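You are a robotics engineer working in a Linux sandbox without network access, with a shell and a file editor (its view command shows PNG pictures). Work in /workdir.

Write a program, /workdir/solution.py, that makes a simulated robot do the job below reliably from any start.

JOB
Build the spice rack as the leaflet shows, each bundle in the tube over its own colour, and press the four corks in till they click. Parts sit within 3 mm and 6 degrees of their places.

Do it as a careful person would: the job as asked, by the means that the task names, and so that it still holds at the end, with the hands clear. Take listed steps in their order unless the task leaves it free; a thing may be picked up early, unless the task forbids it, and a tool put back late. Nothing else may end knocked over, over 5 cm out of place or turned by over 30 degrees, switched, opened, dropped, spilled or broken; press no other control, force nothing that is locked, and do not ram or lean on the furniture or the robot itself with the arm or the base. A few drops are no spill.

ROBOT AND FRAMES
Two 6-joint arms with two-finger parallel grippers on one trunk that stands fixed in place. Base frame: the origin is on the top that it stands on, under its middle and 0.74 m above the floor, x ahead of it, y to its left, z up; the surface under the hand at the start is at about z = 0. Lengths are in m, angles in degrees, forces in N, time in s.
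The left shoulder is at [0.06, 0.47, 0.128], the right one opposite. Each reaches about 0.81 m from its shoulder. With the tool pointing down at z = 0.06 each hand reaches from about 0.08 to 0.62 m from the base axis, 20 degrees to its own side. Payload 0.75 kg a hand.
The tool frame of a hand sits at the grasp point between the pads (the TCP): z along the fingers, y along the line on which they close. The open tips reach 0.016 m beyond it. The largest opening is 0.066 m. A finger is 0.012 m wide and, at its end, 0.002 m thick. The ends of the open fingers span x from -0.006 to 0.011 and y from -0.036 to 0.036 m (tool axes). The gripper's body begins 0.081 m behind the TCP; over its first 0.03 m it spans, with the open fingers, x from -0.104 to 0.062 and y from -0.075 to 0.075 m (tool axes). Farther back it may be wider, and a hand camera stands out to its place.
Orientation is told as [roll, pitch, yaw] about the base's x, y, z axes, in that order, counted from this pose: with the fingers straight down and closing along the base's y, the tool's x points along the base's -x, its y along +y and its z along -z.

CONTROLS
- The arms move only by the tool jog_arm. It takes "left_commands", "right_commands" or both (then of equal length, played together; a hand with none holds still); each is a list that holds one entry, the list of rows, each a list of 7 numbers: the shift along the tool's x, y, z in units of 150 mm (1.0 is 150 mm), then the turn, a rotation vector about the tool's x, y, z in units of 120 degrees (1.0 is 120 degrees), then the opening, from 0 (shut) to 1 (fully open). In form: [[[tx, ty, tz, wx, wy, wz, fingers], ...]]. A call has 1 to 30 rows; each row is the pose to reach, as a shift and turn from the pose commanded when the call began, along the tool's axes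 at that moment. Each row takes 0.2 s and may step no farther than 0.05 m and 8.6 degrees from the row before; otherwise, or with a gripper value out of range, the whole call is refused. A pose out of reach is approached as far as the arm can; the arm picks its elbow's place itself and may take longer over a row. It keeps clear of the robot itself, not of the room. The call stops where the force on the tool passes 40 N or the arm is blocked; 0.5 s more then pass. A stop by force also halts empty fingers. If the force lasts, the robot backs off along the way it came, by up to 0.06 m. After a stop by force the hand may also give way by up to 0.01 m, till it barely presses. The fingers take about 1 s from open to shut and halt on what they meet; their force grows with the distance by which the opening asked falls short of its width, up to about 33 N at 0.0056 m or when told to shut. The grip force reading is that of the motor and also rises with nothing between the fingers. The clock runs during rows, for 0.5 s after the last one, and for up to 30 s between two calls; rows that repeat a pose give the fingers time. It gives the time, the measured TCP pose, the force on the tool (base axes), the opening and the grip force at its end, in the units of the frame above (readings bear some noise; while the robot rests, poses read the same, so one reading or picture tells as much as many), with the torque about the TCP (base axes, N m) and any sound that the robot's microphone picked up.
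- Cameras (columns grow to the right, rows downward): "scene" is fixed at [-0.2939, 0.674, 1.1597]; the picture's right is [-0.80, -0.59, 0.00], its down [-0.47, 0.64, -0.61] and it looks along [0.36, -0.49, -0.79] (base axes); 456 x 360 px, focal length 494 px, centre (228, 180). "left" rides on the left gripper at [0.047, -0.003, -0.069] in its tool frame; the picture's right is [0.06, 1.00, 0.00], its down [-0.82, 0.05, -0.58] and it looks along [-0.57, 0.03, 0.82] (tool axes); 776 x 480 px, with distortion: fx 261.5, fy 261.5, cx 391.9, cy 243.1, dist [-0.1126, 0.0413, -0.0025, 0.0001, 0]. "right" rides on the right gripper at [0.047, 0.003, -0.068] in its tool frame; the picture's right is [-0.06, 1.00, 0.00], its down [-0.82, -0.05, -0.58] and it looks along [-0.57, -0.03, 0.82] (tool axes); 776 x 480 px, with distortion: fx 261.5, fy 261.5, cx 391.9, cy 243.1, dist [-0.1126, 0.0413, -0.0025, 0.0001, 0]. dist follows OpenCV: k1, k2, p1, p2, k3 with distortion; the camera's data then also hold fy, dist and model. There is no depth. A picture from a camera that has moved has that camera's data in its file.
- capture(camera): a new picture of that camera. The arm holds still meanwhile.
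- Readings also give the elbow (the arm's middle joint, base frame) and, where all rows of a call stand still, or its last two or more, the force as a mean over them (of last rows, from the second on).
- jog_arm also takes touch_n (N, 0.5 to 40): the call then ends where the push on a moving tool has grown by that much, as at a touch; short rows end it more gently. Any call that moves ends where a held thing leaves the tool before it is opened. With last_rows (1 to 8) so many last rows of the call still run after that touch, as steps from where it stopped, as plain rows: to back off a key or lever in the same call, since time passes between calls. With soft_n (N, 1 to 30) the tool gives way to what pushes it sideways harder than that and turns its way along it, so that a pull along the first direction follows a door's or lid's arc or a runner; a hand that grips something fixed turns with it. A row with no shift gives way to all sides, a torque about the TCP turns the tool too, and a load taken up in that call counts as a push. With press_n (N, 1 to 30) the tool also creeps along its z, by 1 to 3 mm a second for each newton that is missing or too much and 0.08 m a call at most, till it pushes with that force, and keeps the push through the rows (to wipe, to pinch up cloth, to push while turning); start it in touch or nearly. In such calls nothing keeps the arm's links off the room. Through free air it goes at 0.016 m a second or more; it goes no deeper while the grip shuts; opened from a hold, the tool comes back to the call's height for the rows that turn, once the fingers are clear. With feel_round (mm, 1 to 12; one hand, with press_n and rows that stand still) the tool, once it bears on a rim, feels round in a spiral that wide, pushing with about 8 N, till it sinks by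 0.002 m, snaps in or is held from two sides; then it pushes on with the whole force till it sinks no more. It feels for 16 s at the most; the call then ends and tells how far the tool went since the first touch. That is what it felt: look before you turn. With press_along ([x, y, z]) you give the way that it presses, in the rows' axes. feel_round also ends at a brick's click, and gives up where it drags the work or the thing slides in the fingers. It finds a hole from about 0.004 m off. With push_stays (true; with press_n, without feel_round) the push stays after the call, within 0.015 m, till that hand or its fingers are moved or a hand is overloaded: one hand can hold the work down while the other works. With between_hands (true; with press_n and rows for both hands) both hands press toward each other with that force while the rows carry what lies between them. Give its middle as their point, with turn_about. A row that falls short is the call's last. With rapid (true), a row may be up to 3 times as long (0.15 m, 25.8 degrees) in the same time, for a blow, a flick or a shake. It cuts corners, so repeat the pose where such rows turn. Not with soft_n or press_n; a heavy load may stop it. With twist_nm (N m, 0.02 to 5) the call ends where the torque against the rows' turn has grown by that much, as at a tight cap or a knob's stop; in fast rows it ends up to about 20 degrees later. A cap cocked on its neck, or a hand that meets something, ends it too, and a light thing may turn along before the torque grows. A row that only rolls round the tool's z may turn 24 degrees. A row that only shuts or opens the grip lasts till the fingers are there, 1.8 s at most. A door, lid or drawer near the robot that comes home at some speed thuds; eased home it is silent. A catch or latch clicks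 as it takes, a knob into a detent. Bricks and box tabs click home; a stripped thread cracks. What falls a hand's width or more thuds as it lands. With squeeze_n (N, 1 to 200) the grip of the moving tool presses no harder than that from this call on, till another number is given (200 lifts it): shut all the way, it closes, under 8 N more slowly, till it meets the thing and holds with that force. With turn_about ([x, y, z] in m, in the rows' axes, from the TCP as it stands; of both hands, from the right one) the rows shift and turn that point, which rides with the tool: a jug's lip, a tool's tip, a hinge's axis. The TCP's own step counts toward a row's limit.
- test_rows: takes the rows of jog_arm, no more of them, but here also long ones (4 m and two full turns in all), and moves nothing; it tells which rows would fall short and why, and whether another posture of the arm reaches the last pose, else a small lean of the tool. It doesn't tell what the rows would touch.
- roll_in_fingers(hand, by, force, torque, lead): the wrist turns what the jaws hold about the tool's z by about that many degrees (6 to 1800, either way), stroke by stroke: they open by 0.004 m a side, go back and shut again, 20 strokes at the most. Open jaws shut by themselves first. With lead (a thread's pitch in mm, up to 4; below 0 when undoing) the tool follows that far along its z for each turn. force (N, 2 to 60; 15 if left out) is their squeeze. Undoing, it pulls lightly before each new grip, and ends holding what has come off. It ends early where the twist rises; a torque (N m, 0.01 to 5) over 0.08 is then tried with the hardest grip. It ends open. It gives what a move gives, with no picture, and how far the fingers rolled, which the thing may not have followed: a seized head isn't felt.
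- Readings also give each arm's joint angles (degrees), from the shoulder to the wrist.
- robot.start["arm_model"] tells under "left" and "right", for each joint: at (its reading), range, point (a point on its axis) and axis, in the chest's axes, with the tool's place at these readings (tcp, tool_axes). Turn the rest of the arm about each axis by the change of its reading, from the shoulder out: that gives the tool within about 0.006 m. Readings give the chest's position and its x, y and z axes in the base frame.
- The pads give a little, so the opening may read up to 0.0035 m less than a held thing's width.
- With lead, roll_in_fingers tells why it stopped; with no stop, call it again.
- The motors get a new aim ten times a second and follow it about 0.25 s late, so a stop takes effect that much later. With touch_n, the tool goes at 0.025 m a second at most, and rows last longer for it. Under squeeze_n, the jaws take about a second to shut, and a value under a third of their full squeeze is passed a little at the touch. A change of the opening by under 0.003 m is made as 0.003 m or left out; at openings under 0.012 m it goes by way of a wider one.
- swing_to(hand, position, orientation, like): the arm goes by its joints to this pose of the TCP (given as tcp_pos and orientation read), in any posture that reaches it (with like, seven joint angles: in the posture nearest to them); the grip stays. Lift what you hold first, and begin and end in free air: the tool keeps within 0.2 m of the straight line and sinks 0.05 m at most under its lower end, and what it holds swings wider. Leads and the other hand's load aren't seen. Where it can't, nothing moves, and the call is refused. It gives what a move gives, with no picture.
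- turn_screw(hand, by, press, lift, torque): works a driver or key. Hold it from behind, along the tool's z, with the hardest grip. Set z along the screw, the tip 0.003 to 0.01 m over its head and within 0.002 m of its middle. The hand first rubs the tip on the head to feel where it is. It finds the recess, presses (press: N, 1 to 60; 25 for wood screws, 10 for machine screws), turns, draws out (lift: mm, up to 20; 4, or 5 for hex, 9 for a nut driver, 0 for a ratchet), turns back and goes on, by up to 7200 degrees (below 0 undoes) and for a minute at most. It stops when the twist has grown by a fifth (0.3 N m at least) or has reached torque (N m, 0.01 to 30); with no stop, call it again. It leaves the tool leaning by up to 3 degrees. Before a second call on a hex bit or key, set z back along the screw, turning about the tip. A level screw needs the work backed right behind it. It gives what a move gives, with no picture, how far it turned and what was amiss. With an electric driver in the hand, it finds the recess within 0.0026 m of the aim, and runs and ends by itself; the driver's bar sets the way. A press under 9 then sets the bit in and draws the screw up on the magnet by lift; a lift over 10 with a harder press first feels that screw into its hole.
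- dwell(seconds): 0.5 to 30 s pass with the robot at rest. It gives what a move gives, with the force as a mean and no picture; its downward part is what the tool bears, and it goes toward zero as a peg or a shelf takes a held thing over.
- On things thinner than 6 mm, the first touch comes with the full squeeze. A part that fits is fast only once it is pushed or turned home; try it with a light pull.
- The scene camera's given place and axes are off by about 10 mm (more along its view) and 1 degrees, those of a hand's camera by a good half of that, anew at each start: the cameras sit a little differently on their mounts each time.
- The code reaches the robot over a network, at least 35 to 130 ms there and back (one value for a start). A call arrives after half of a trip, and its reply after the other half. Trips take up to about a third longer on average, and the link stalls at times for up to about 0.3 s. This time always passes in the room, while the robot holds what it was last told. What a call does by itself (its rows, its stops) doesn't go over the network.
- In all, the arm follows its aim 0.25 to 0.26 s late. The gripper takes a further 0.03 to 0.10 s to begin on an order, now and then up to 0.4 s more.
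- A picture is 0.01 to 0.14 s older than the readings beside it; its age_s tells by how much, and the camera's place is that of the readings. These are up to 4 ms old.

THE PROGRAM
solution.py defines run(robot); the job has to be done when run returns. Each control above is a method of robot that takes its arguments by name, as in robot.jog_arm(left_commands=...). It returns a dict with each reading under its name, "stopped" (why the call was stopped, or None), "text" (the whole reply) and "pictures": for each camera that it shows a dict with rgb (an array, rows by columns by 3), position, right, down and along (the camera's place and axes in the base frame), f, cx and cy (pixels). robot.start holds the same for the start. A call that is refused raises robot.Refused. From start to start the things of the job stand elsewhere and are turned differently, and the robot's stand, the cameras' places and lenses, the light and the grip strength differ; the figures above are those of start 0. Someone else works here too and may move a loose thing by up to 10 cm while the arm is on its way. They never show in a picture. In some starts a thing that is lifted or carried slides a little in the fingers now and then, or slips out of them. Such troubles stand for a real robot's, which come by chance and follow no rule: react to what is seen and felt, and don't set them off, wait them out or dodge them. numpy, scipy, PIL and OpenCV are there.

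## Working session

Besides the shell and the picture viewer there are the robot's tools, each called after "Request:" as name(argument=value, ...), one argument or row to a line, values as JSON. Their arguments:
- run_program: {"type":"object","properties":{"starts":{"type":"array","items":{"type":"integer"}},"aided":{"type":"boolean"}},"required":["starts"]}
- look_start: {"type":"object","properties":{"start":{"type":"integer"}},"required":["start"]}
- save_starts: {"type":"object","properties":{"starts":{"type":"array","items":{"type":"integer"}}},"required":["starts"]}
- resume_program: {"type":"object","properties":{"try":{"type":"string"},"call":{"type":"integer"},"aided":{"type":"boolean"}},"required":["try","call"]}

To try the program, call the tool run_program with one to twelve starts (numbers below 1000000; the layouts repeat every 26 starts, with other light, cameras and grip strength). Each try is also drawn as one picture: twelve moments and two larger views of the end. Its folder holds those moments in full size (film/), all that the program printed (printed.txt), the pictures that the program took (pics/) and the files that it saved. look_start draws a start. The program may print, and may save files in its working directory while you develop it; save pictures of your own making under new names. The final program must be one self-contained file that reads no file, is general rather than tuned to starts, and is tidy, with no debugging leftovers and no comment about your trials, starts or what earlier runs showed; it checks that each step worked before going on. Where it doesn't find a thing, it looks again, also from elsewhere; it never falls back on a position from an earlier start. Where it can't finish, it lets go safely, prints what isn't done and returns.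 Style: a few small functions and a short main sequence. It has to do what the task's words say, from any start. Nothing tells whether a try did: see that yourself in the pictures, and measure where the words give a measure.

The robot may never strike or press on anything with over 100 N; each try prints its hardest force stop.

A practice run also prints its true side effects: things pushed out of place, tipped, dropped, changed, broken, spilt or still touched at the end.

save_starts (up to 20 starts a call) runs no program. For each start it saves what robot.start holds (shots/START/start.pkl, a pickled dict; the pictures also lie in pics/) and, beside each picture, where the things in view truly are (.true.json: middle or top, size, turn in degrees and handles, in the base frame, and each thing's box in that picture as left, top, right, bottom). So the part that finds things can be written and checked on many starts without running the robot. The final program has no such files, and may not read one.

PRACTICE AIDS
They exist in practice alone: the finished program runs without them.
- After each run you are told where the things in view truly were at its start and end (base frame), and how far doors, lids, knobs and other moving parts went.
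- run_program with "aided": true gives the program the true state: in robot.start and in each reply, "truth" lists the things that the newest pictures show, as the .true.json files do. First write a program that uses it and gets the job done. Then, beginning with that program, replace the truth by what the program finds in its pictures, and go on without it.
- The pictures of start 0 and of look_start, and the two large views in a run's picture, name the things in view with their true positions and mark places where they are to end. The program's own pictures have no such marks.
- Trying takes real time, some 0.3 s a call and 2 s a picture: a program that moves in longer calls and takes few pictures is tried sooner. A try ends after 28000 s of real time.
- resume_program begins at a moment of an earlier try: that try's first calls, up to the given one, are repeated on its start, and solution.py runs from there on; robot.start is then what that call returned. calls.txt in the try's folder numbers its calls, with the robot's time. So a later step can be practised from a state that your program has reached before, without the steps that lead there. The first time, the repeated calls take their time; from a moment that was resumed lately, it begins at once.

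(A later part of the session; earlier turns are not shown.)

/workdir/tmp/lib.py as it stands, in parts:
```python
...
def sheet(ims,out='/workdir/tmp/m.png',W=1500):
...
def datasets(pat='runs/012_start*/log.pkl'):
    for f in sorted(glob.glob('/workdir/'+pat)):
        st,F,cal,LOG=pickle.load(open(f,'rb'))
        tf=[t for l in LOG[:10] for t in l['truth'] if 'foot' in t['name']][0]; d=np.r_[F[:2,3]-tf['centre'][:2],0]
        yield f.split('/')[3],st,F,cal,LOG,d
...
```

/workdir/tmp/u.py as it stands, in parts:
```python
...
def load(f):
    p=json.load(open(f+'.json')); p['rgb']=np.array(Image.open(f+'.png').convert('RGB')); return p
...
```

```bash
cd /workdir && cat tmp/a.py tmp/lay.py && python tmp/lay.py | head -60; cat solution.py
```

```text
from lib import *
for name,st,F,cal,LOG,d in datasets():
    V=[view(l) for l in LOG]; print(name,d*1000,[(c[0]/DEG).round(1) for c in cal.values()])
    for t in st['truth']:
        n=t['name']; c=np.array(t['centre'])+d
        if 'cork' in n: kind=CORK; M=shift(c*[1,1,0])
        elif 'post' in n: kind=POST; M=flat(*c[:2],(t['yaw']-90)*DEG)@POST.rests[0]
        elif 'rail' in n: kind=RAIL; M=flat(*c[:2],t['yaw']*DEG)
        else: continue
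        side='left' if c[1]>.05 else 'right'; c=Part(kind,M).middle
        vs=[v for v,l in zip(V,LOG) if l['side']==side and v.sees(c[None])[0] and norm(v.eye-c)<.36]
        out=[]
        for v in vs:
            f=fit([v],kind.look,M,(6,6,.1,.1,.1,3),shift(c),spans=(10,6,3,2))
            if f.score>.6: out.append(np.r_[(move(f.pose@inv(M),c)-c)[:2],(c-v.eye)[:2]/(v.eye-c)[2]])
        if len(out)<2: continue
        o=np.array(out); A=np.vstack([np.c_[np.eye(2),r[2:]] for r in o]); x=np.linalg.lstsq(A,o[:,:2].ravel(),rcond=None)[0]
        print('   ',kind.name,c[:2],len(o),x*1000,'res',round(abs(A@x-o[:,:2].ravel()).max()*1000,1),end=';')
    print()
import json,glob,pickle
for s in range(26):
    th={}
    for c in ['scene','left','right']:
        for t in json.load(open(f'shots/{s}/pics/000_{c}.true.json'))['things']:
            th[(t['name'],tuple(t['centre']))]=t
    st=pickle.load(open(f'shots/{s}/start.pkl','rb'))
    print('---',s,len(th),st['left_tcp_pos'],st['right_tcp_pos'],st['pictures']['scene']['position'], st['arm_model']['left']['point'][1],st['arm_model']['right']['point'][1],st['chest position'])
    print('; '.join(f"{k[0].replace(' bundle','').replace('spice ','').replace('rack ','').replace('tube cork','cork').replace('basalt ','')} {t['centre'][0]:.2f},{t['centre'][1]:.2f},{t['yaw']:.0f}" +('' if t['tilt'] in(0,90) else f" tilt{t['tilt']}") for k,t in sorted(th.items())))
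--- 0 16 [0.3427, 0.0903, 0.2232] [0.3216, -0.1487, 0.2238] [-0.2939  0.674   1.1597] [0.06, 0.47, 0.0] [0.06, -0.47, 0.0] [0.0001, 0.0, 0.1282]
foot 0.41,0.08,79; cinnamon 0.43,-0.10,100; lemongrass 0.43,-0.18,95; post 0.33,-0.32,-96; post 0.33,0.37,-18; rail 0.20,0.36,-92; tube 0.26,-0.14,91; tube 0.27,-0.19,90; tube 0.27,-0.24,94; tube 0.45,-0.23,91; cork 0.28,-0.05,-81; cork 0.29,-0.42,30; cork 0.30,0.25,-159; cork 0.57,-0.32,51; vanilla 0.26,-0.28,90; vetiver 0.41,-0.28,90
--- 1 16 [0.3445, 0.0839, 0.2235] [0.3507, -0.2283, 0.2254] [-0.4515  0.7449  0.9402] [0.06, 0.47, 0.0] [0.06, -0.47, 0.0] [-0.0, -0.0001, 0.1281]
foot 0.29,-0.03,73; cinnamon 0.38,-0.19,90; lemongrass 0.39,-0.23,90; post 0.18,-0.37,-99; post 0.25,0.23,6; rail 0.14,0.15,-81; tube 0.21,-0.29,88; tube 0.21,-0.24,90; tube 0.21,-0.20,90; tube 0.41,-0.28,87; cork 0.17,-0.13,134; cork 0.19,0.32,-144; cork 0.35,0.17,1; cork 0.53,-0.32,121; vanilla 0.20,-0.33,90; vetiver 0.41,-0.35,61
--- 2 16 [0.3218, 0.1485, 0.2244] [0.3383, -0.1045, 0.2237] [-0.4971  0.8152  1.5155] [0.06, 0.47, 0.0] [0.06, -0.47, 0.0] [0.0, 0.0, 0.1281]
foot 0.35,0.01,-171; cinnamon 0.43,-0.09,89; lemongrass 0.43,-0.13,90; post 0.22,-0.28,88; post 0.29,0.36,-1; rail 0.20,0.40,-89; tube 0.24,-0.19,93; tube 0.25,-0.09,89; tube 0.27,-0.14,90; tube 0.44,-0.17,89; cork 0.21,0.18,-19; cork 0.30,-0.43,-52; cork 0.40,0.42,101; cork 0.56,-0.21,-65; vanilla 0.26,-0.23,88; vetiver 0.42,-0.22,89
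--- 3 16 [0.3507, 0.0508, 0.223] [0.359, -0.2145, 0.2244] [-0.744   1.0219  1.0945] [0.06, 0.47, 0.0] [0.06, -0.47, 0.0] [-0.0001, 0.0, 0.128]
foot 0.31,0.02,-108; cinnamon 0.42,-0.17,102; lemongrass 0.43,-0.23,90; post 0.28,-0.36,-91; post 0.30,0.30,0; rail 0.21,0.33,-93; tube 0.20,-0.17,83; tube 0.27,-0.28,90; tube 0.27,-0.24,90; tube 0.47,-0.28,98; cork 0.38,0.21,44; cork 0.40,-0.43,91; cork 0.45,-0.08,174; cork 0.54,-0.35,114; vanilla 0.25,-0.33,88; vetiver 0.42,-0.34,84
--- 4 16 [0.3457, 0.0794, 0.2234] [0.3562, -0.2184, 0.2246] [-0.3042  0.8139  1.4635] [0.06, 0.47, 0.0] [0.06, -0.47, 0.0] [-0.0001, -0.0001, 0.128]
foot 0.35,-0.03,-159; cinnamon 0.43,-0.24,90; lemongrass 0.43,-0.28,90; post 0.23,-0.43,86; post 0.27,0.25,-29; rail 0.32,0.12,-176; tube 0.26,-0.34,88; tube 0.27,-0.29,90; tube 0.35,-0.19,91; tube 0.45,-0.33,90; cork 0.22,-0.22,75; cork 0.30,0.37,149; cork 0.38,-0.51,-136; cork 0.59,-0.42,157; vanilla 0.22,-0.38,89; vetiver 0.45,-0.39,101
--- 5 16 [0.2899, 0.0168, 0.2219] [0.2946, -0.1966, 0.2793] [-0.4126  0.8633  1.4209] [0.06, 0.47, 0.0] [0.06, -0.47, 0.0] [0.0001, -0.0001, 0.128]
foot 0.30,-0.02,-90; cinnamon 0.38,-0.20,91; lemongrass 0.39,-0.24,88; post 0.22,0.26,19; post 0.23,-0.41,-127; rail 0.33,0.30,78; tube 0.20,-0.19,92; tube 0.21,-0.28,90; tube 0.21,-0.24,90; tube 0.40,-0.28,90; cork 0.21,0.01,-54; cork 0.32,-0.43,164; cork 0.40,0.05,105; cork 0.49,-0.34,28; vanilla 0.19,-0.33,82; vetiver 0.38,-0.33,85
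--- 6 16 [0.3531, 0.0355, 0.2259] [0.3433, -0.2823, 0.2826] [-0.5572 -1.0054  1.3432] [0.06, 0.47, 0.0] [0.06, -0.47, 0.0] [0.0, 0.0, 0.1282]
foot 0.33,-0.04,-176; cinnamon 0.43,-0.25,92; lemongrass 0.43,-0.28,89; post 0.21,-0.44,-98; post 0.38,0.28,0; rail 0.20,0.22,-83; tube 0.22,-0.28,91; tube 0.27,-0.33,90; tube 0.30,-0.17,108; tube 0.46,-0.32,92; cork 0.28,0.27,101; cork 0.34,0.09,12; cork 0.39,-0.45,175; cork 0.56,-0.42,76; vanilla 0.26,-0.37,89; vetiver 0.45,-0.38,88
--- 7 16 [0.3381, 0.1061, 0.2244] [0.3322, -0.1218, 0.2245] [-0.5244 -0.7978  0.8874] [0.06, 0.47, 0.0] [0.06, -0.47, 0.0] [-0.0002, 0.0001, 0.1281]
foot 0.30,0.04,23; cinnamon 0.43,-0.12,85; lemongrass 0.43,-0.18,90; post 0.32,-0.34,105; post 0.34,0.34,2; rail 0.20,0.38,-90; tube 0.24,-0.12,91; tube 0.26,-0.24,90; tube 0.27,-0.19,90; tube 0.44,-0.24,95; cork 0.25,0.25,154; cork 0.32,-0.48,144; cork 0.41,0.22,-114; cork 0.58,-0.28,110; vanilla 0.26,-0.28,90; vetiver 0.47,-0.30,98
--- 8 16 [0.351, 0.0512, 0.2219] [0.3747, -0.2733, 0.224] [-0.3796 -0.6686  1.0701] [0.06, 0.47, 0.0] [0.06, -0.47, 0.0] [-0.0, 0.0, 0.128]
foot 0.38,-0.02,-75; cinnamon 0.43,-0.19,90; lemongrass 0.44,-0.23,94; post 0.28,-0.42,120; post 0.36,0.30,-20; rail 0.22,0.07,-106; tube 0.22,-0.28,91; tube 0.24,-0.19,89; tube 0.27,-0.24,90; tube 0.44,-0.29,91; cork 0.34,0.18,24; cork 0.39,0.17,-143; cork 0.51,-0.39,63; cork 0.55,-0.29,-90; vanilla 0.20,-0.34,105; vetiver 0.41,-0.33,90
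--- 9 16 [0.2912, 0.2025, 0.3018] [0.2811, -0.0696, 0.2758] [-0.3369 -0.9938  1.3141] [0.06, 0.47, 0.0] [0.06, -0.47, 0.0] [-0.0, 0.0002, 0.1279]
foot 0.29,0.07,85; cinnamon 0.43,-0.07,87; lemongrass 0.44,-0.13,90; post 0.23,-0.30,-119; post 0.37,0.42,-17; rail 0.21,0.45,-90; tube 0.27,-0.18,90; tube 0.27,-0.14,90; tube 0.27,-0.10,90; tube 0.44,-0.19,88; cork 0.33,0.24,-87; cork 0.36,-0.34,-166; cork 0.40,0.01,-142; cork 0.57,-0.24,-3; vanilla 0.26,-0.22,93; vetiver 0.43,-0.23,89
--- 10 16 [0.3341, 0.1176, 0.2244] [0.3587, -0.2152, 0.2251] [-0.5995 -0.8642  1.41  ] [0.06, 0.47, 0.0] [0.06, -0.47, 0.0] [-0.0, 0.0002, 0.128]
foot 0.39,-0.06,-117; cinnamon 0.42,-0.23,79; lemongrass 0.43,-0.28,90; post 0.27,-0.45,122; post 0.30,0.19,2; rail 0.20,0.26,-93; tube 0.20,-0.19,100; tube 0.26,-0.34,87; tube 0.27,-0.29,90; tube 0.45,-0.33,92; cork 0.25,-0.12,-8; cork 0.37,0.36,-158; cork 0.41,0.13,160; cork 0.54,-0.41,-20; vanilla 0.24,-0.39,93; vetiver 0.41,-0.43,112
--- 11 16 [0.3407, 0.0989, 0.223] [0.3042, -0.182, 0.2784] [-0.411  -0.8633  1.3884] [0.06, 0.47, 0.0] [0.06, -0.47, 0.0] [0.0001, 0.0001, 0.1282]
foot 0.33,0.02,-88; cinnamon 0.43,-0.14,90; lemongrass 0.45,-0.18,97; post 0.21,0.34,30; post 0.26,-0.36,-121; rail 0.41,0.32,120; tube 0.21,-0.24,87; tube 0.27,-0.19,90; tube 0.27,-0.15,90; tube 0.46,-0.24,93; cork 0.26,0.20,51; cork 0.37,-0.41,-102; cork 0.48,0.02,120; cork 0.59,-0.27,136; vanilla 0.24,-0.29,93; vetiver 0.45,-0.31,100
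--- 12 16 [0.33, 0.1291, 0.2234] [0.3076, -0.177, 0.2767] [-0.7187  1.1312  1.0587] [0.06, 0.47, 0.0] [0.06, -0.47, 0.0] [-0.0001, -0.0001, 0.128]
foot 0.36,0.03,-93; cinnamon 0.43,-0.14,90; lemongrass 0.43,-0.18,96; post 0.25,-0.34,-177; post 0.27,0.24,5; rail 0.19,0.39,-87; tube 0.20,-0.10,81; tube 0.26,-0.17,91; tube 0.27,-0.23,90; tube 0.46,-0.23,91; cork 0.27,0.10,180; cork 0.33,-0.40,84; cork 0.35,0.29,-136; cork 0.54,-0.28,70; vanilla 0.22,-0.27,88; vetiver 0.42,-0.28,99
--- 13 16 [0.3305, 0.1282, 0.224] [0.3211, -0.1494, 0.2237] [-0.1809 -0.6426  1.2237] [0.06, 0.47, 0.0] [0.06, -0.47, 0.0] [-0.0001, 0.0001, 0.128]
foot 0.33,0.03,84; cinnamon 0.44,-0.14,92; lemongrass 0.43,-0.18,90; post 0.28,0.23,28; post 0.28,-0.33,-103; rail 0.20,0.29,-90; tube 0.27,-0.23,90; tube 0.27,-0.19,90; tube 0.27,-0.14,87; tube 0.46,-0.23,86; cork 0.23,-0.43,-61; cork 0.31,0.31,-178; cork 0.45,0.11,-22; cork 0.53,-0.28,-75; vanilla 0.26,-0.28,90; vetiver 0.42,-0.31,103
--- 14 16 [0.3454, 0.2358, 0.2248] [0.3472, -0.0701, 0.2227] [-0.2072  0.8494  1.1504] [0.06, 0.47, 0.0] [0.06, -0.47, 0.0] [-0.0001, 0.0, 0.1279]
foot 0.36,0.10,-141; cinnamon 0.42,-0.06,99; lemongrass 0.43,-0.13,90; post 0.28,-0.27,-97; post 0.28,0.32,-7; rail 0.20,0.41,-98; tube 0.24,-0.08,103; tube 0.27,-0.18,90; tube 0.27,-0.14,90; tube 0.46,-0.18,88; cork 0.24,-0.38,-180; cork 0.34,0.38,177; cork 0.35,0.30,-63; cork 0.59,-0.23,-155; vanilla 0.26,-0.23,90; vetiver 0.41,-0.25,114
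--- 15 16 [0.3397, 0.1005, 0.223] [0.3146, -0.1625, 0.2247] [-0.167   0.8112  1.0586] [0.06, 0.47, 0.0] [0.06, -0.47, 0.0] [-0.0001, -0.0, 0.128]
foot 0.35,-0.03,-166; cinnamon 0.43,-0.20,106; lemongrass 0.43,-0.28,90; post 0.27,0.15,-2; post 0.32,-0.45,121; rail 0.19,0.23,-98; tube 0.26,-0.23,92; tube 0.27,-0.33,90; tube 0.27,-0.29,90; tube 0.45,-0.33,86; cork 0.32,-0.15,101; cork 0.38,0.35,-20; cork 0.41,0.28,-176; cork 0.53,-0.42,-1; vanilla 0.24,-0.38,86; vetiver 0.42,-0.39,91
--- 16 16 [0.3366, 0.1106, 0.2226] [0.3157, -0.161, 0.2241] [-0.7964  1.0984  1.0662] [0.06, 0.47, 0.0] [0.06, -0.47, 0.0] [-0.0001, -0.0002, 0.1281]
foot 0.32,0.05,-122; cinnamon 0.43,-0.13,89; lemongrass 0.43,-0.18,90; post 0.19,-0.32,80; post 0.26,0.33,3; rail 0.19,0.38,-94; tube 0.23,-0.15,90; tube 0.27,-0.23,90; tube 0.27,-0.19,90; tube 0.47,-0.22,91; cork 0.29,-0.35,40; cork 0.36,0.29,-114; cork 0.47,-0.04,-119; cork 0.58,-0.30,169; vanilla 0.26,-0.28,90; vetiver 0.44,-0.32,68
--- 17 16 [0.3678, 0.2001, 0.2242] [0.2664, -0.1139, 0.2803] [ 0.0861 -0.7184  0.7479] [0.06, 0.47, 0.0] [0.06, -0.47, 0.0] [-0.0001, -0.0003, 0.1279]
foot 0.34,0.05,27; cinnamon 0.42,-0.11,69; lemongrass 0.43,-0.18,90; post 0.29,0.38,7; post 0.34,-0.34,102; rail 0.21,0.31,-87; tube 0.20,-0.14,91; tube 0.27,-0.23,90; tube 0.27,-0.19,90; tube 0.46,-0.23,93; cork 0.20,-0.37,168; cork 0.29,0.23,36; cork 0.39,0.23,-10; cork 0.59,-0.27,98; vanilla 0.22,-0.28,90; vetiver 0.45,-0.28,84
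--- 18 16 [0.3266, 0.1385, 0.2243] [0.33, -0.1294, 0.248] [-0.0063  0.5503  0.9253] [0.06, 0.47, 0.0] [0.06, -0.47, 0.0] [0.0, 0.0, 0.128]
foot 0.29,0.01,-17; cinnamon 0.42,-0.12,101; lemongrass 0.43,-0.19,86; post 0.28,-0.33,104; post 0.29,0.38,30; rail 0.21,0.32,-88; tube 0.22,-0.12,87; tube 0.22,-0.23,87; tube 0.27,-0.19,90; tube 0.43,-0.24,88; cork 0.23,-0.39,-92; cork 0.26,0.13,-112; cork 0.40,0.18,35; cork 0.58,-0.26,131; vanilla 0.25,-0.28,90; vetiver 0.43,-0.28,92
--- 19 16 [0.3293, 0.1301, 0.2236] [0.3306, -0.1265, 0.2234] [-0.3478 -1.07    1.2966] [0.06, 0.47, 0.0] [0.06, -0.47, 0.0] [-0.0001, -0.0001, 0.1281]
foot 0.32,0.05,-82; cinnamon 0.44,-0.14,93; lemongrass 0.43,-0.18,90; post 0.28,-0.37,88; post 0.36,0.38,-18; rail 0.19,0.34,-90; tube 0.26,-0.24,88; tube 0.27,-0.19,90; tube 0.27,-0.14,87; tube 0.44,-0.22,93; cork 0.37,-0.40,114; cork 0.41,0.24,-68; cork 0.42,0.13,101; cork 0.59,-0.29,-10; vanilla 0.24,-0.32,88; vetiver 0.46,-0.32,95
--- 20 16 [0.324, 0.1433, 0.224] [0.3254, -0.1397, 0.2243] [-0.1558 -0.8246  1.0535] [0.06, 0.47, 0.0] [0.06, -0.47, 0.0] [-0.0001, 0.0001, 0.128]
foot 0.40,0.04,89; cinnamon 0.41,-0.13,96; lemongrass 0.43,-0.19,92; post 0.25,-0.35,120; post 0.29,0.23,11; rail 0.20,0.40,-89; tube 0.24,-0.14,90; tube 0.27,-0.19,90; tube 0.27,-0.23,88; tube 0.45,-0.23,90; cork 0.26,-0.05,108; cork 0.27,0.06,86; cork 0.40,-0.38,25; cork 0.55,-0.31,-169; vanilla 0.22,-0.28,94; vetiver 0.42,-0.30,86
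--- 21 16 [0.3156, 0.1617, 0.2251] [0.2867, -0.0443, 0.2541] [-0.2221 -0.7594  0.9913] [0.06, 0.47, 0.0] [0.06, -0.47, 0.0] [-0.0001, -0.0001, 0.1282]
foot 0.29,0.11,175; cinnamon 0.44,-0.06,98; lemongrass 0.43,-0.13,90; post 0.21,-0.30,95; post 0.23,0.39,18; rail 0.31,0.46,-90; tube 0.25,0.03,89; tube 0.26,-0.19,94; tube 0.27,-0.14,90; tube 0.45,-0.18,90; cork 0.32,-0.34,72; cork 0.45,0.23,153; cork 0.46,0.04,11; cork 0.57,-0.19,-114; vanilla 0.36,-0.27,91; vetiver 0.41,-0.23,90
--- 22 16 [0.2802, 0.0764, 0.2806] [0.3905, -0.2802, 0.2247] [-0.0431  0.963   1.0002] [0.06, 0.47, 0.0] [0.06, -0.47, 0.0] [-0.0, -0.0, 0.1281]
foot 0.31,-0.04,-41; cinnamon 0.42,-0.19,86; lemongrass 0.43,-0.23,90; post 0.23,-0.40,86; post 0.26,0.30,0; rail 0.20,0.32,-93; tube 0.25,-0.19,91; tube 0.27,-0.28,90; tube 0.27,-0.24,90; tube 0.45,-0.28,88; cork 0.26,-0.46,12; cork 0.31,0.17,164; cork 0.33,0.29,-31; cork 0.59,-0.30,-161; vanilla 0.24,-0.35,80; vetiver 0.41,-0.37,102
--- 23 16 [0.3581, 0.2167, 0.2248] [0.3527, -0.037, 0.2225] [-0.597  -0.8739  1.2694] [0.06, 0.47, 0.0] [0.06, -0.47, 0.0] [0.0002, -0.0, 0.1279]
foot 0.25,0.11,7; cinnamon 0.38,-0.05,105; lemongrass 0.39,-0.13,90; post 0.18,0.36,6; post 0.25,-0.28,71; rail 0.19,0.24,2; tube 0.18,-0.05,95; tube 0.21,-0.14,90; tube 0.22,-0.18,89; tube 0.41,-0.18,92; cork 0.23,0.00,9; cork 0.26,0.38,-169; cork 0.37,-0.35,-29; cork 0.53,-0.21,64; vanilla 0.20,-0.23,90; vetiver 0.39,-0.25,95
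--- 24 16 [0.3187, 0.1557, 0.2234] [0.2749, -0.0929, 0.2664] [-0.2274 -0.7622  1.0562] [0.06, 0.47, 0.0] [0.06, -0.47, 0.0] [-0.0, 0.0001, 0.1278]
foot 0.36,0.05,-95; cinnamon 0.42,-0.13,81; lemongrass 0.43,-0.18,88; post 0.21,0.25,-11; post 0.30,-0.33,-92; rail 0.35,0.34,-90; tube 0.20,-0.06,86; tube 0.27,-0.23,90; tube 0.27,-0.19,90; tube 0.45,-0.23,94; cork 0.27,0.18,-171; cork 0.30,-0.40,88; cork 0.43,0.23,-163; cork 0.56,-0.30,13; vanilla 0.24,-0.27,90; vetiver 0.42,-0.28,83
--- 25 16 [0.3268, 0.137, 0.2237] [0.3316, -0.1251, 0.2226] [-0.1463  0.7721  1.2036] [0.06, 0.47, 0.0] [0.06, -0.47, 0.0] [-0.0001, 0.0001, 0.128]
foot 0.35,0.04,-102; cinnamon 0.43,-0.13,85; lemongrass 0.43,-0.17,88; post 0.25,-0.35,-109; post 0.40,0.25,11; rail 0.20,0.40,-92; tube 0.27,-0.19,90; tube 0.27,-0.15,90; tube 0.27,-0.24,91; tube 0.47,-0.23,87; cork 0.29,0.32,148; cork 0.35,-0.41,55; cork 0.47,0.09,152; cork 0.57,-0.31,136; vanilla 0.23,-0.30,89; vetiver 0.44,-0.31,108
import sys,pickle; sys.path.insert(0,'/workdir/dev')
from kin import *
def run(robot):
    A=[Arm(robot,h) for h in('left','right')]; LOG=[]; g=np.random.default_rng(0)
    for a in A: a.swing(tool([.25,a.sh[1]*.8,.25],0,0))
    for a in A:
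        n=0; s=np.sign(a.sh[1])
        while n<12:
            M=tool([g.uniform(.18,.4),s*g.uniform(-.1,.4),g.uniform(.17,.3)],-s*g.uniform(-40,90)*DEG,g.uniform(0,70)*DEG,g.integers(2))
            q=a.ik(M,np.zeros(6),.15)
            if q is None or abs(q[4])<.4: continue
            try: a.swing(M,q)
            except robot.Refused: continue
            n+=1; lag=[q-a.ik(a.tcp)]
            for d0,d1 in ((0,-2.5),(-2.5,-3),(-3,.5),(.5,1),(1,-2.5),(-2.5,-3)):
                a.rows([a.fk(q+d*DEG*np.array([1,1,-1,1,1,1])) for d in np.linspace(d0,d1,5)[1:]]); lag.append(q+d1*DEG*np.array([1,1,-1,1,1,1])-a.ik(a.tcp))
            LOG.append((a.side,q,np.array(lag)/DEG))
        a.swing(tool([.25,a.sh[1]*.8,.25],0,0))
    pickle.dump(LOG,open('log.pkl','wb'))
```

View /workdir/start0/pics/000_scene.png

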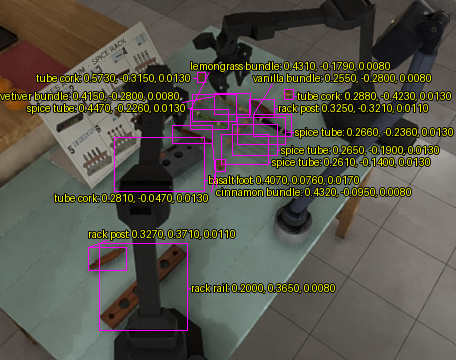

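```bash
cd /workdir && ls shots/0 shots/0/pics runs/012_start3 runs/012_start3/* | head -60; cat shots/0/pics/000_scene.true.json | head -c 3000
```

```text
runs/012_start3/calls.txt
runs/012_start3/film.png
runs/012_start3/log.pkl
runs/012_start3/printed.txt
runs/012_start3/solution.py

runs/012_start3:
calls.txt
film
film.png
log.pkl
pics
printed.txt
solution.py

runs/012_start3/film:
00_0s.png
01_11s.png
02_17s.png
03_27s.png
04_42s.png
05_55s.png
06_64s.png
07_76s.png
08_88s.png
09_99s.png
10_106s.png
11_117s.png

runs/012_start3/pics:
000_left.json
000_left.png
000_right.json
000_right.png
000_scene.json
000_scene.png
005_left.json
005_left.png
007_left.json
007_left.png
010_left.json
010_left.png
012_left.json
012_left.png
016_left.json
016_left.png
018_left.json
018_left.png
021_left.json
021_left.png
023_left.json
023_left.png
026_left.json
026_left.png
028_left.json
028_left.png
031_left.json
031_left.png
033_left.json
033_left.png
{"time_s": 0.0, "things": [{"name": "basalt foot", "centre": [0.407, 0.076, 0.017], "size": [0.26, 0.084, 0.033], "yaw": 79.0, "tilt": 0, "foot_top_z": [0.0, 0.033], "box": [114, 137, 204, 191]}, {"name": "rack post", "centre": [0.327, 0.371, 0.011], "size": [0.021, 0.021, 0.1], "yaw": -18.0, "tilt": 90, "foot_top_z": [0.0, 0.021], "box": [88, 247, 126, 270]}, {"name": "rack post", "centre": [0.325, -0.321, 0.011], "size": [0.021, 0.021, 0.1], "yaw": -96.0, "tilt": 90, "foot_top_z": [0.0, 0.021], "box": [249, 99, 274, 117]}, {"name": "rack rail", "centre": [0.2, 0.365, 0.008], "size": [0.26, 0.046, 0.015], "yaw": -92.0, "tilt": 0, "foot_top_z": [0.0, 0.015], "box": [99, 243, 187, 330]}, {"name": "spice tube", "centre": [0.266, -0.236, 0.013], "size": [0.026, 0.026, 0.16], "yaw": 94.0, "tilt": 90, "foot_top_z": [0.0, 0.026], "box": [237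, 117, 285, 144]}, {"name": "spice tube", "centre": [0.265, -0.19, 0.013], "size": [0.026, 0.026, 0.16], "yaw": 90.0, "tilt": 90, "foot_top_z": [0.0, 0.026], "box": [232, 124, 277, 155]}, {"name": "spice tube", "centre": [0.261, -0.14, 0.013], "size": [0.026, 0.026, 0.16], "yaw": 91.0, "tilt": 90, "foot_top_z": [0.0, 0.026], "box": [221, 134, 268, 164]}, {"name": "spice tube", "centre": [0.447, -0.226, 0.013], "size": [0.026, 0.026, 0.16], "yaw": 91.0, "tilt": 90, "foot_top_z": [0.0, 0.026], "box": [192, 94, 236, 121]}, {"name": "vanilla bundle", "centre": [0.255, -0.28, 0.008], "size": [0.016, 0.016, 0.136], "yaw": 90.0, "tilt": 90, "foot_top_z": [0.0, 0.016], "box": [253, 114, 291, 136]}, {"name": "cinnamon bundle", "centre": [0.432, -0.095, 0.008], "size": [0.016, 0.016, 0.136], "yaw": 100.0, "tilt": 90, "foot_top_z": [0.0, 0.016], "box": [172, 125, 212, 143]}, {"name": "lemongrass bundle", "centre": [0.431, -0.179, 0.008], "size": [0.016, 0.016, 0.136], "yaw": 95.0, "tilt": 90, "foot_top_z": [0.0, 0.016], "box": [190, 109, 228, 129]}, {"name": "vetiver bundle", "centre": [0.415, -0.28, 0.008], "size": [0.016, 0.016, 0.136], "yaw": 90.0, "tilt": 90, "foot_top_z": [0.0, 0.016], "box": [214, 93, 250, 114]}, {"name": "tube cork", "centre": [0.288, -0.423, 0.013], "size": [0.029, 0.029, 0.026], "yaw": 30.0, "tilt": 0, "foot_top_z": [0.0, 0.026], "box": [284, 89, 293, 99]}, {"name": "tube cork", "centre": [0.573, -0.315, 0.013], "size": [0.029, 0.029, 0.026], "yaw": 51.0, "tilt": 0, "foot_top_z": [0.0, 0.026], "box": [197, 72, 205, 82]}, {"name": "tube cork", "centre": [0.299, 0.254, 0.013], "size": [0.029, 0.029, 0.026], "yaw": -159.0, "tilt": 0, "foot_top_z": [0.0, 0.026]}, {"name": "tube cork", "centre": [0.281, -0.047, 0.013], "size": [0.029, 0.029, 0.026], "yaw": -81.0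, "tilt": 0, "foot_top_z": [0.0, 0.026], "box": [215, 159, 225, 171]}]}
```

```bash
cd /workdir && cat > tmp/a.py <<'E'
from lib import *
for name,st,F,cal,LOG,d in datasets('runs/012_start3/log.pkl'):
    print([l['tag'] for l in LOG]); print(LOG[0].keys())
    ims=[cv2.resize(l['pic']['rgb'],None,fx=1.5,fy=1.5,interpolation=cv2.INTER_CUBIC) for l in LOG if l['tag']=='leaf'][:1]
for name,st,F,cal,LOG,d in datasets('runs/013_start5/log.pkl'):
    print([l['tag'] for l in LOG])
sheet(ims,W=1170)
E
cd tmp && python a.py
```

```text
['survey', 'survey', 'survey', 'survey', 'survey', 'survey', 'survey', 'survey', 'survey', 'survey', 'leaf', 'leaf', 'rack post', 'rack rail', 'tube cork', 'rack post', 'spice tube', 'spice tube', 'spice tube', 'spice tube', 'vanilla bundle', 'cinnamon bundle', 'lemongrass bundle', 'vetiver bundle', 'tube cork', 'tube cork', 'tube cork']
dict_keys(['tag', 'side', 'pic', 'C', 'T', 'w', 'truth'])
['survey', 'survey', 'survey', 'survey', 'survey', 'survey', 'survey', 'survey', 'survey', 'survey', 'bg', 'grip', 'grip', 'grip', 'grip', 'grip', 'grip', 'grip', 'grip', 'own', 'own', 'own', 'own', 'own', 'own', 'own', 'own', 'leaf', 'leaf', 'rack post', 'rack post', 'rack post', 'rack rail', 'tube cork', 'rack post', 'rack post', 'rack post', 'spice tube', 'spice tube', 'spice tube', 'spice tube', 'vanilla bundle', 'cinnamon bundle', 'lemongrass bundle', 'vetiver bundle', 'tube cork', 'tube cork', 'tube cork']
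```

View /workdir/tmp/m.png

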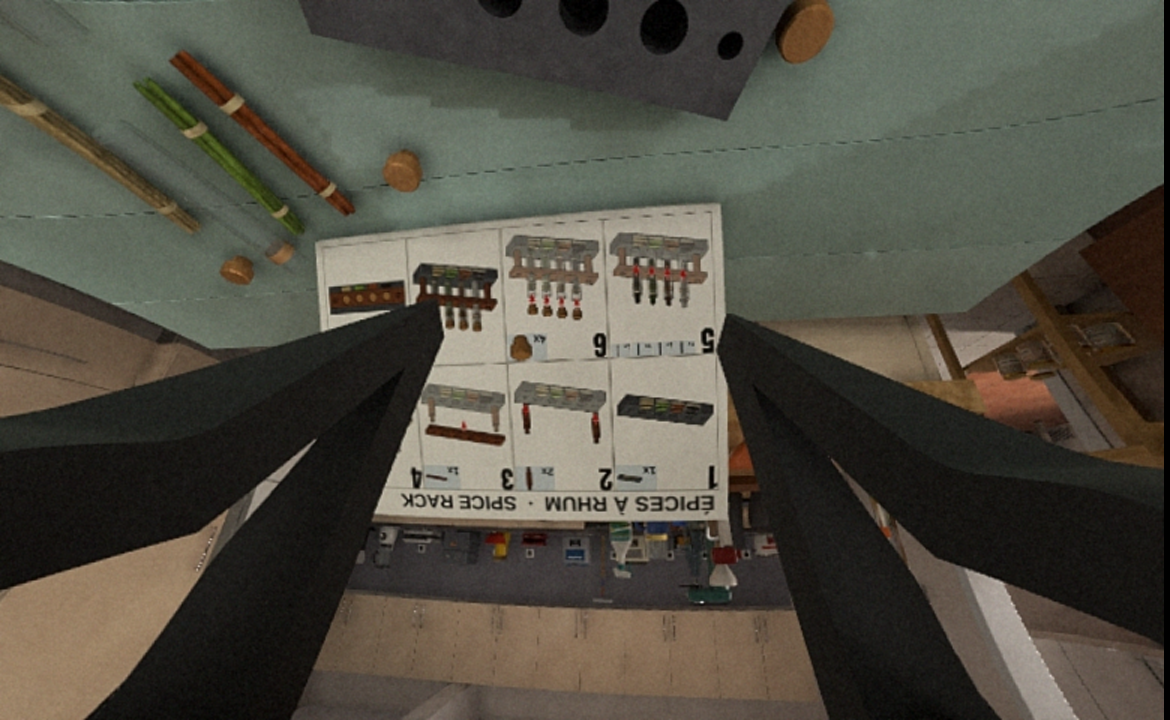

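```bash
cd /workdir && python - <<'E'
import pickle,numpy as np
st=pickle.load(open('shots/0/start.pkl','rb'))
print({k:v for k,v in st['arm_model']['left'].items()})
print({k:v for k,v in st['arm_model']['right'].items()})
print({k:v for k,v in st['pictures']['left'].items() if k!='rgb'})
print(st.keys())
E
head -20 runs/012_start3/calls.txt; cat dev/vis.py | sed -n 1,200p | grep -n "def slide" -A16
```

```text
{'at': [53.33, 24.91, 0.01, 55.89, 0.0, 100.09, 53.27], 'range': [[-175.0, 175.0], [-104.0, 70.0], [0.0, 0.0], [2.0, 178.0], [-175.0, 175.0], [-105.0, 126.0], [-175.0, 175.0]], 'point': [[0.06, 0.47, -0.048], [0.06, 0.47, 0.0], [0.06, 0.47, 0.0], [0.1677, 0.3253, 0.247], [0.2856, 0.167, 0.279], [0.3446, 0.0878, 0.2949], [0.3436, 0.0891, 0.1902]], 'axis': [[0.0, 0.0, -1.0], [0.8021, 0.5972, 0.0], [0.0, 0.0, 0.0], [0.8021, 0.5972, 0.0], [-0.5895, 0.7918, -0.1597], [0.8021, 0.5972, 0.0], [0.0094, -0.0125, 0.9999]], 'slides': [False, False, False, False, False, False, False], 'tcp': [0.3428, 0.0903, 0.0952], 'tool_axes': [[-1.0, 0.0002, 0.0086], [0.0003, 0.9999, 0.0125], [-0.0086, 0.0125, -0.9999]]}
{'at': [50.86, 11.29, 0.0, 76.21, 0.01, 93.31, 50.7], 'range': [[-175.0, 175.0], [-104.0, 70.0], [0.0, 0.0], [2.0, 178.0], [-175.0, 175.0], [-105.0, 126.0], [-175.0, 175.0]], 'point': [[0.06, -0.47, -0.048], [0.06, -0.47, 0.0], [0.06, -0.47, 0.0], [0.1339, -0.3791, 0.2826], [0.2601, -0.2242, 0.2913], [0.3231, -0.1467, 0.2956], [0.3222, -0.1478, 0.1909]], 'axis': [[0.0, 0.0, 1.0], [-0.7756, 0.6312, 0.0], [0.0, 0.0, 0.0], [-0.7756, 0.6312, 0.0], [0.6306, 0.7749, 0.0435], [-0.7756, 0.6312, 0.0001], [-0.0091, -0.011, -0.9999]], 'slides': [False, False, False, False, False, False, False], 'tcp': [0.3214, -0.1489, 0.0959], 'tool_axes': [[-1.0, -0.0019, 0.0083], [-0.002, 0.9999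, -0.0109], [-0.0083, -0.011, -0.9999]]}
{'position': array([0.2958, 0.0869, 0.2909]), 'right': array([-0.0589,  0.9982,  0.0125]), 'down': array([0.8213, 0.0413, 0.569 ]), 'along': array([ 0.5674,  0.0439, -0.8223]), 'f': 261.5, 'cx': 391.9, 'cy': 243.1, 'fy': 261.5, 'dist': array([-1.126e-01,  4.130e-02, -2.500e-03,  1.000e-04,  0.000e+00]), 'model': 'radial', 'age_s': 0.021}
dict_keys(['stopped', 'text', 'time_s', 'left_tcp_pos', 'left_orientation', 'left_force', 'left_wrist_torque', 'left_width', 'left_grasp_force', 'left_joint angles', 'left_elbow', 'right_tcp_pos', 'right_orientation', 'right_force', 'right_wrist_torque', 'right_width', 'right_grasp_force', 'right_joint angles', 'right_elbow', 'chest position', 'chest axes', 'pictures', 'arm_model'])
1 2.3 s swing_to
2 3.7 s swing_to
3 5.3 s swing_to
4 5.4 s capture
5 7.5 s swing_to
6 7.6 s capture
7 10.6 s swing_to
8 10.7 s capture
9 12.9 s swing_to
10 13.0 s capture
11 15.3 s swing_to
12 16.8 s swing_to
13 16.9 s capture
14 18.9 s swing_to
15 18.9 s capture
16 22.0 s swing_to
17 22.1 s capture
18 24.3 s swing_to
19 24.4 s capture
20 27.4 s swing_to
60:    def slide(s,model,M,span):
61-        """shift M across the view to where its outline matches best"""
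62-        gx,gy=[cv2.Sobel(s.rgb,-1,*d)/4 for d in((1,0),(0,1))]; G=np.mgrid[-span:span+1:1.5,-span:span+1:1.5].reshape(2,-1).T; score=0
63-        ol=s.outline(model,M)
64-        if not ol: return M
65-        for kind,S,uv,n in ol:
66-            q=uv[::2,None]+G; n=n[::2]; g=-(s.sample(q,gx)*n[:,:1,None]+s.sample(q,gy)*n[:,1:,None])
67-            score=score+np.tanh(np.maximum(np.linalg.norm(g,axis=2) if kind is None else g@kind,0)/15).sum(0)
68-        S=np.vstack([o[1] for o in ol]).mean(0); d=G[score.argmax()]
69-        e=unit(S-s.C[:3,3]); J=(s.pixel(S+1e-4*np.eye(3))-s.pixel(S)).T/1e-4
70-        return pose(p=np.linalg.solve(np.vstack([J,e]),[*d,0]))@M
71-def fit(views,model,M,sigma,spans=(6,4,3,2,2),prior=None):
72-    """pose that puts the model's outline on the pictures' edges; sigma: prior spread (shift in world axes, turn in world axes)"""
73-    prior=M if prior is None else prior; W=np.diag(1/np.array(sigma,float)**2)
74-    for span in spans:
75-        J,d,w=[],[],[]
76-        for v in views:
```

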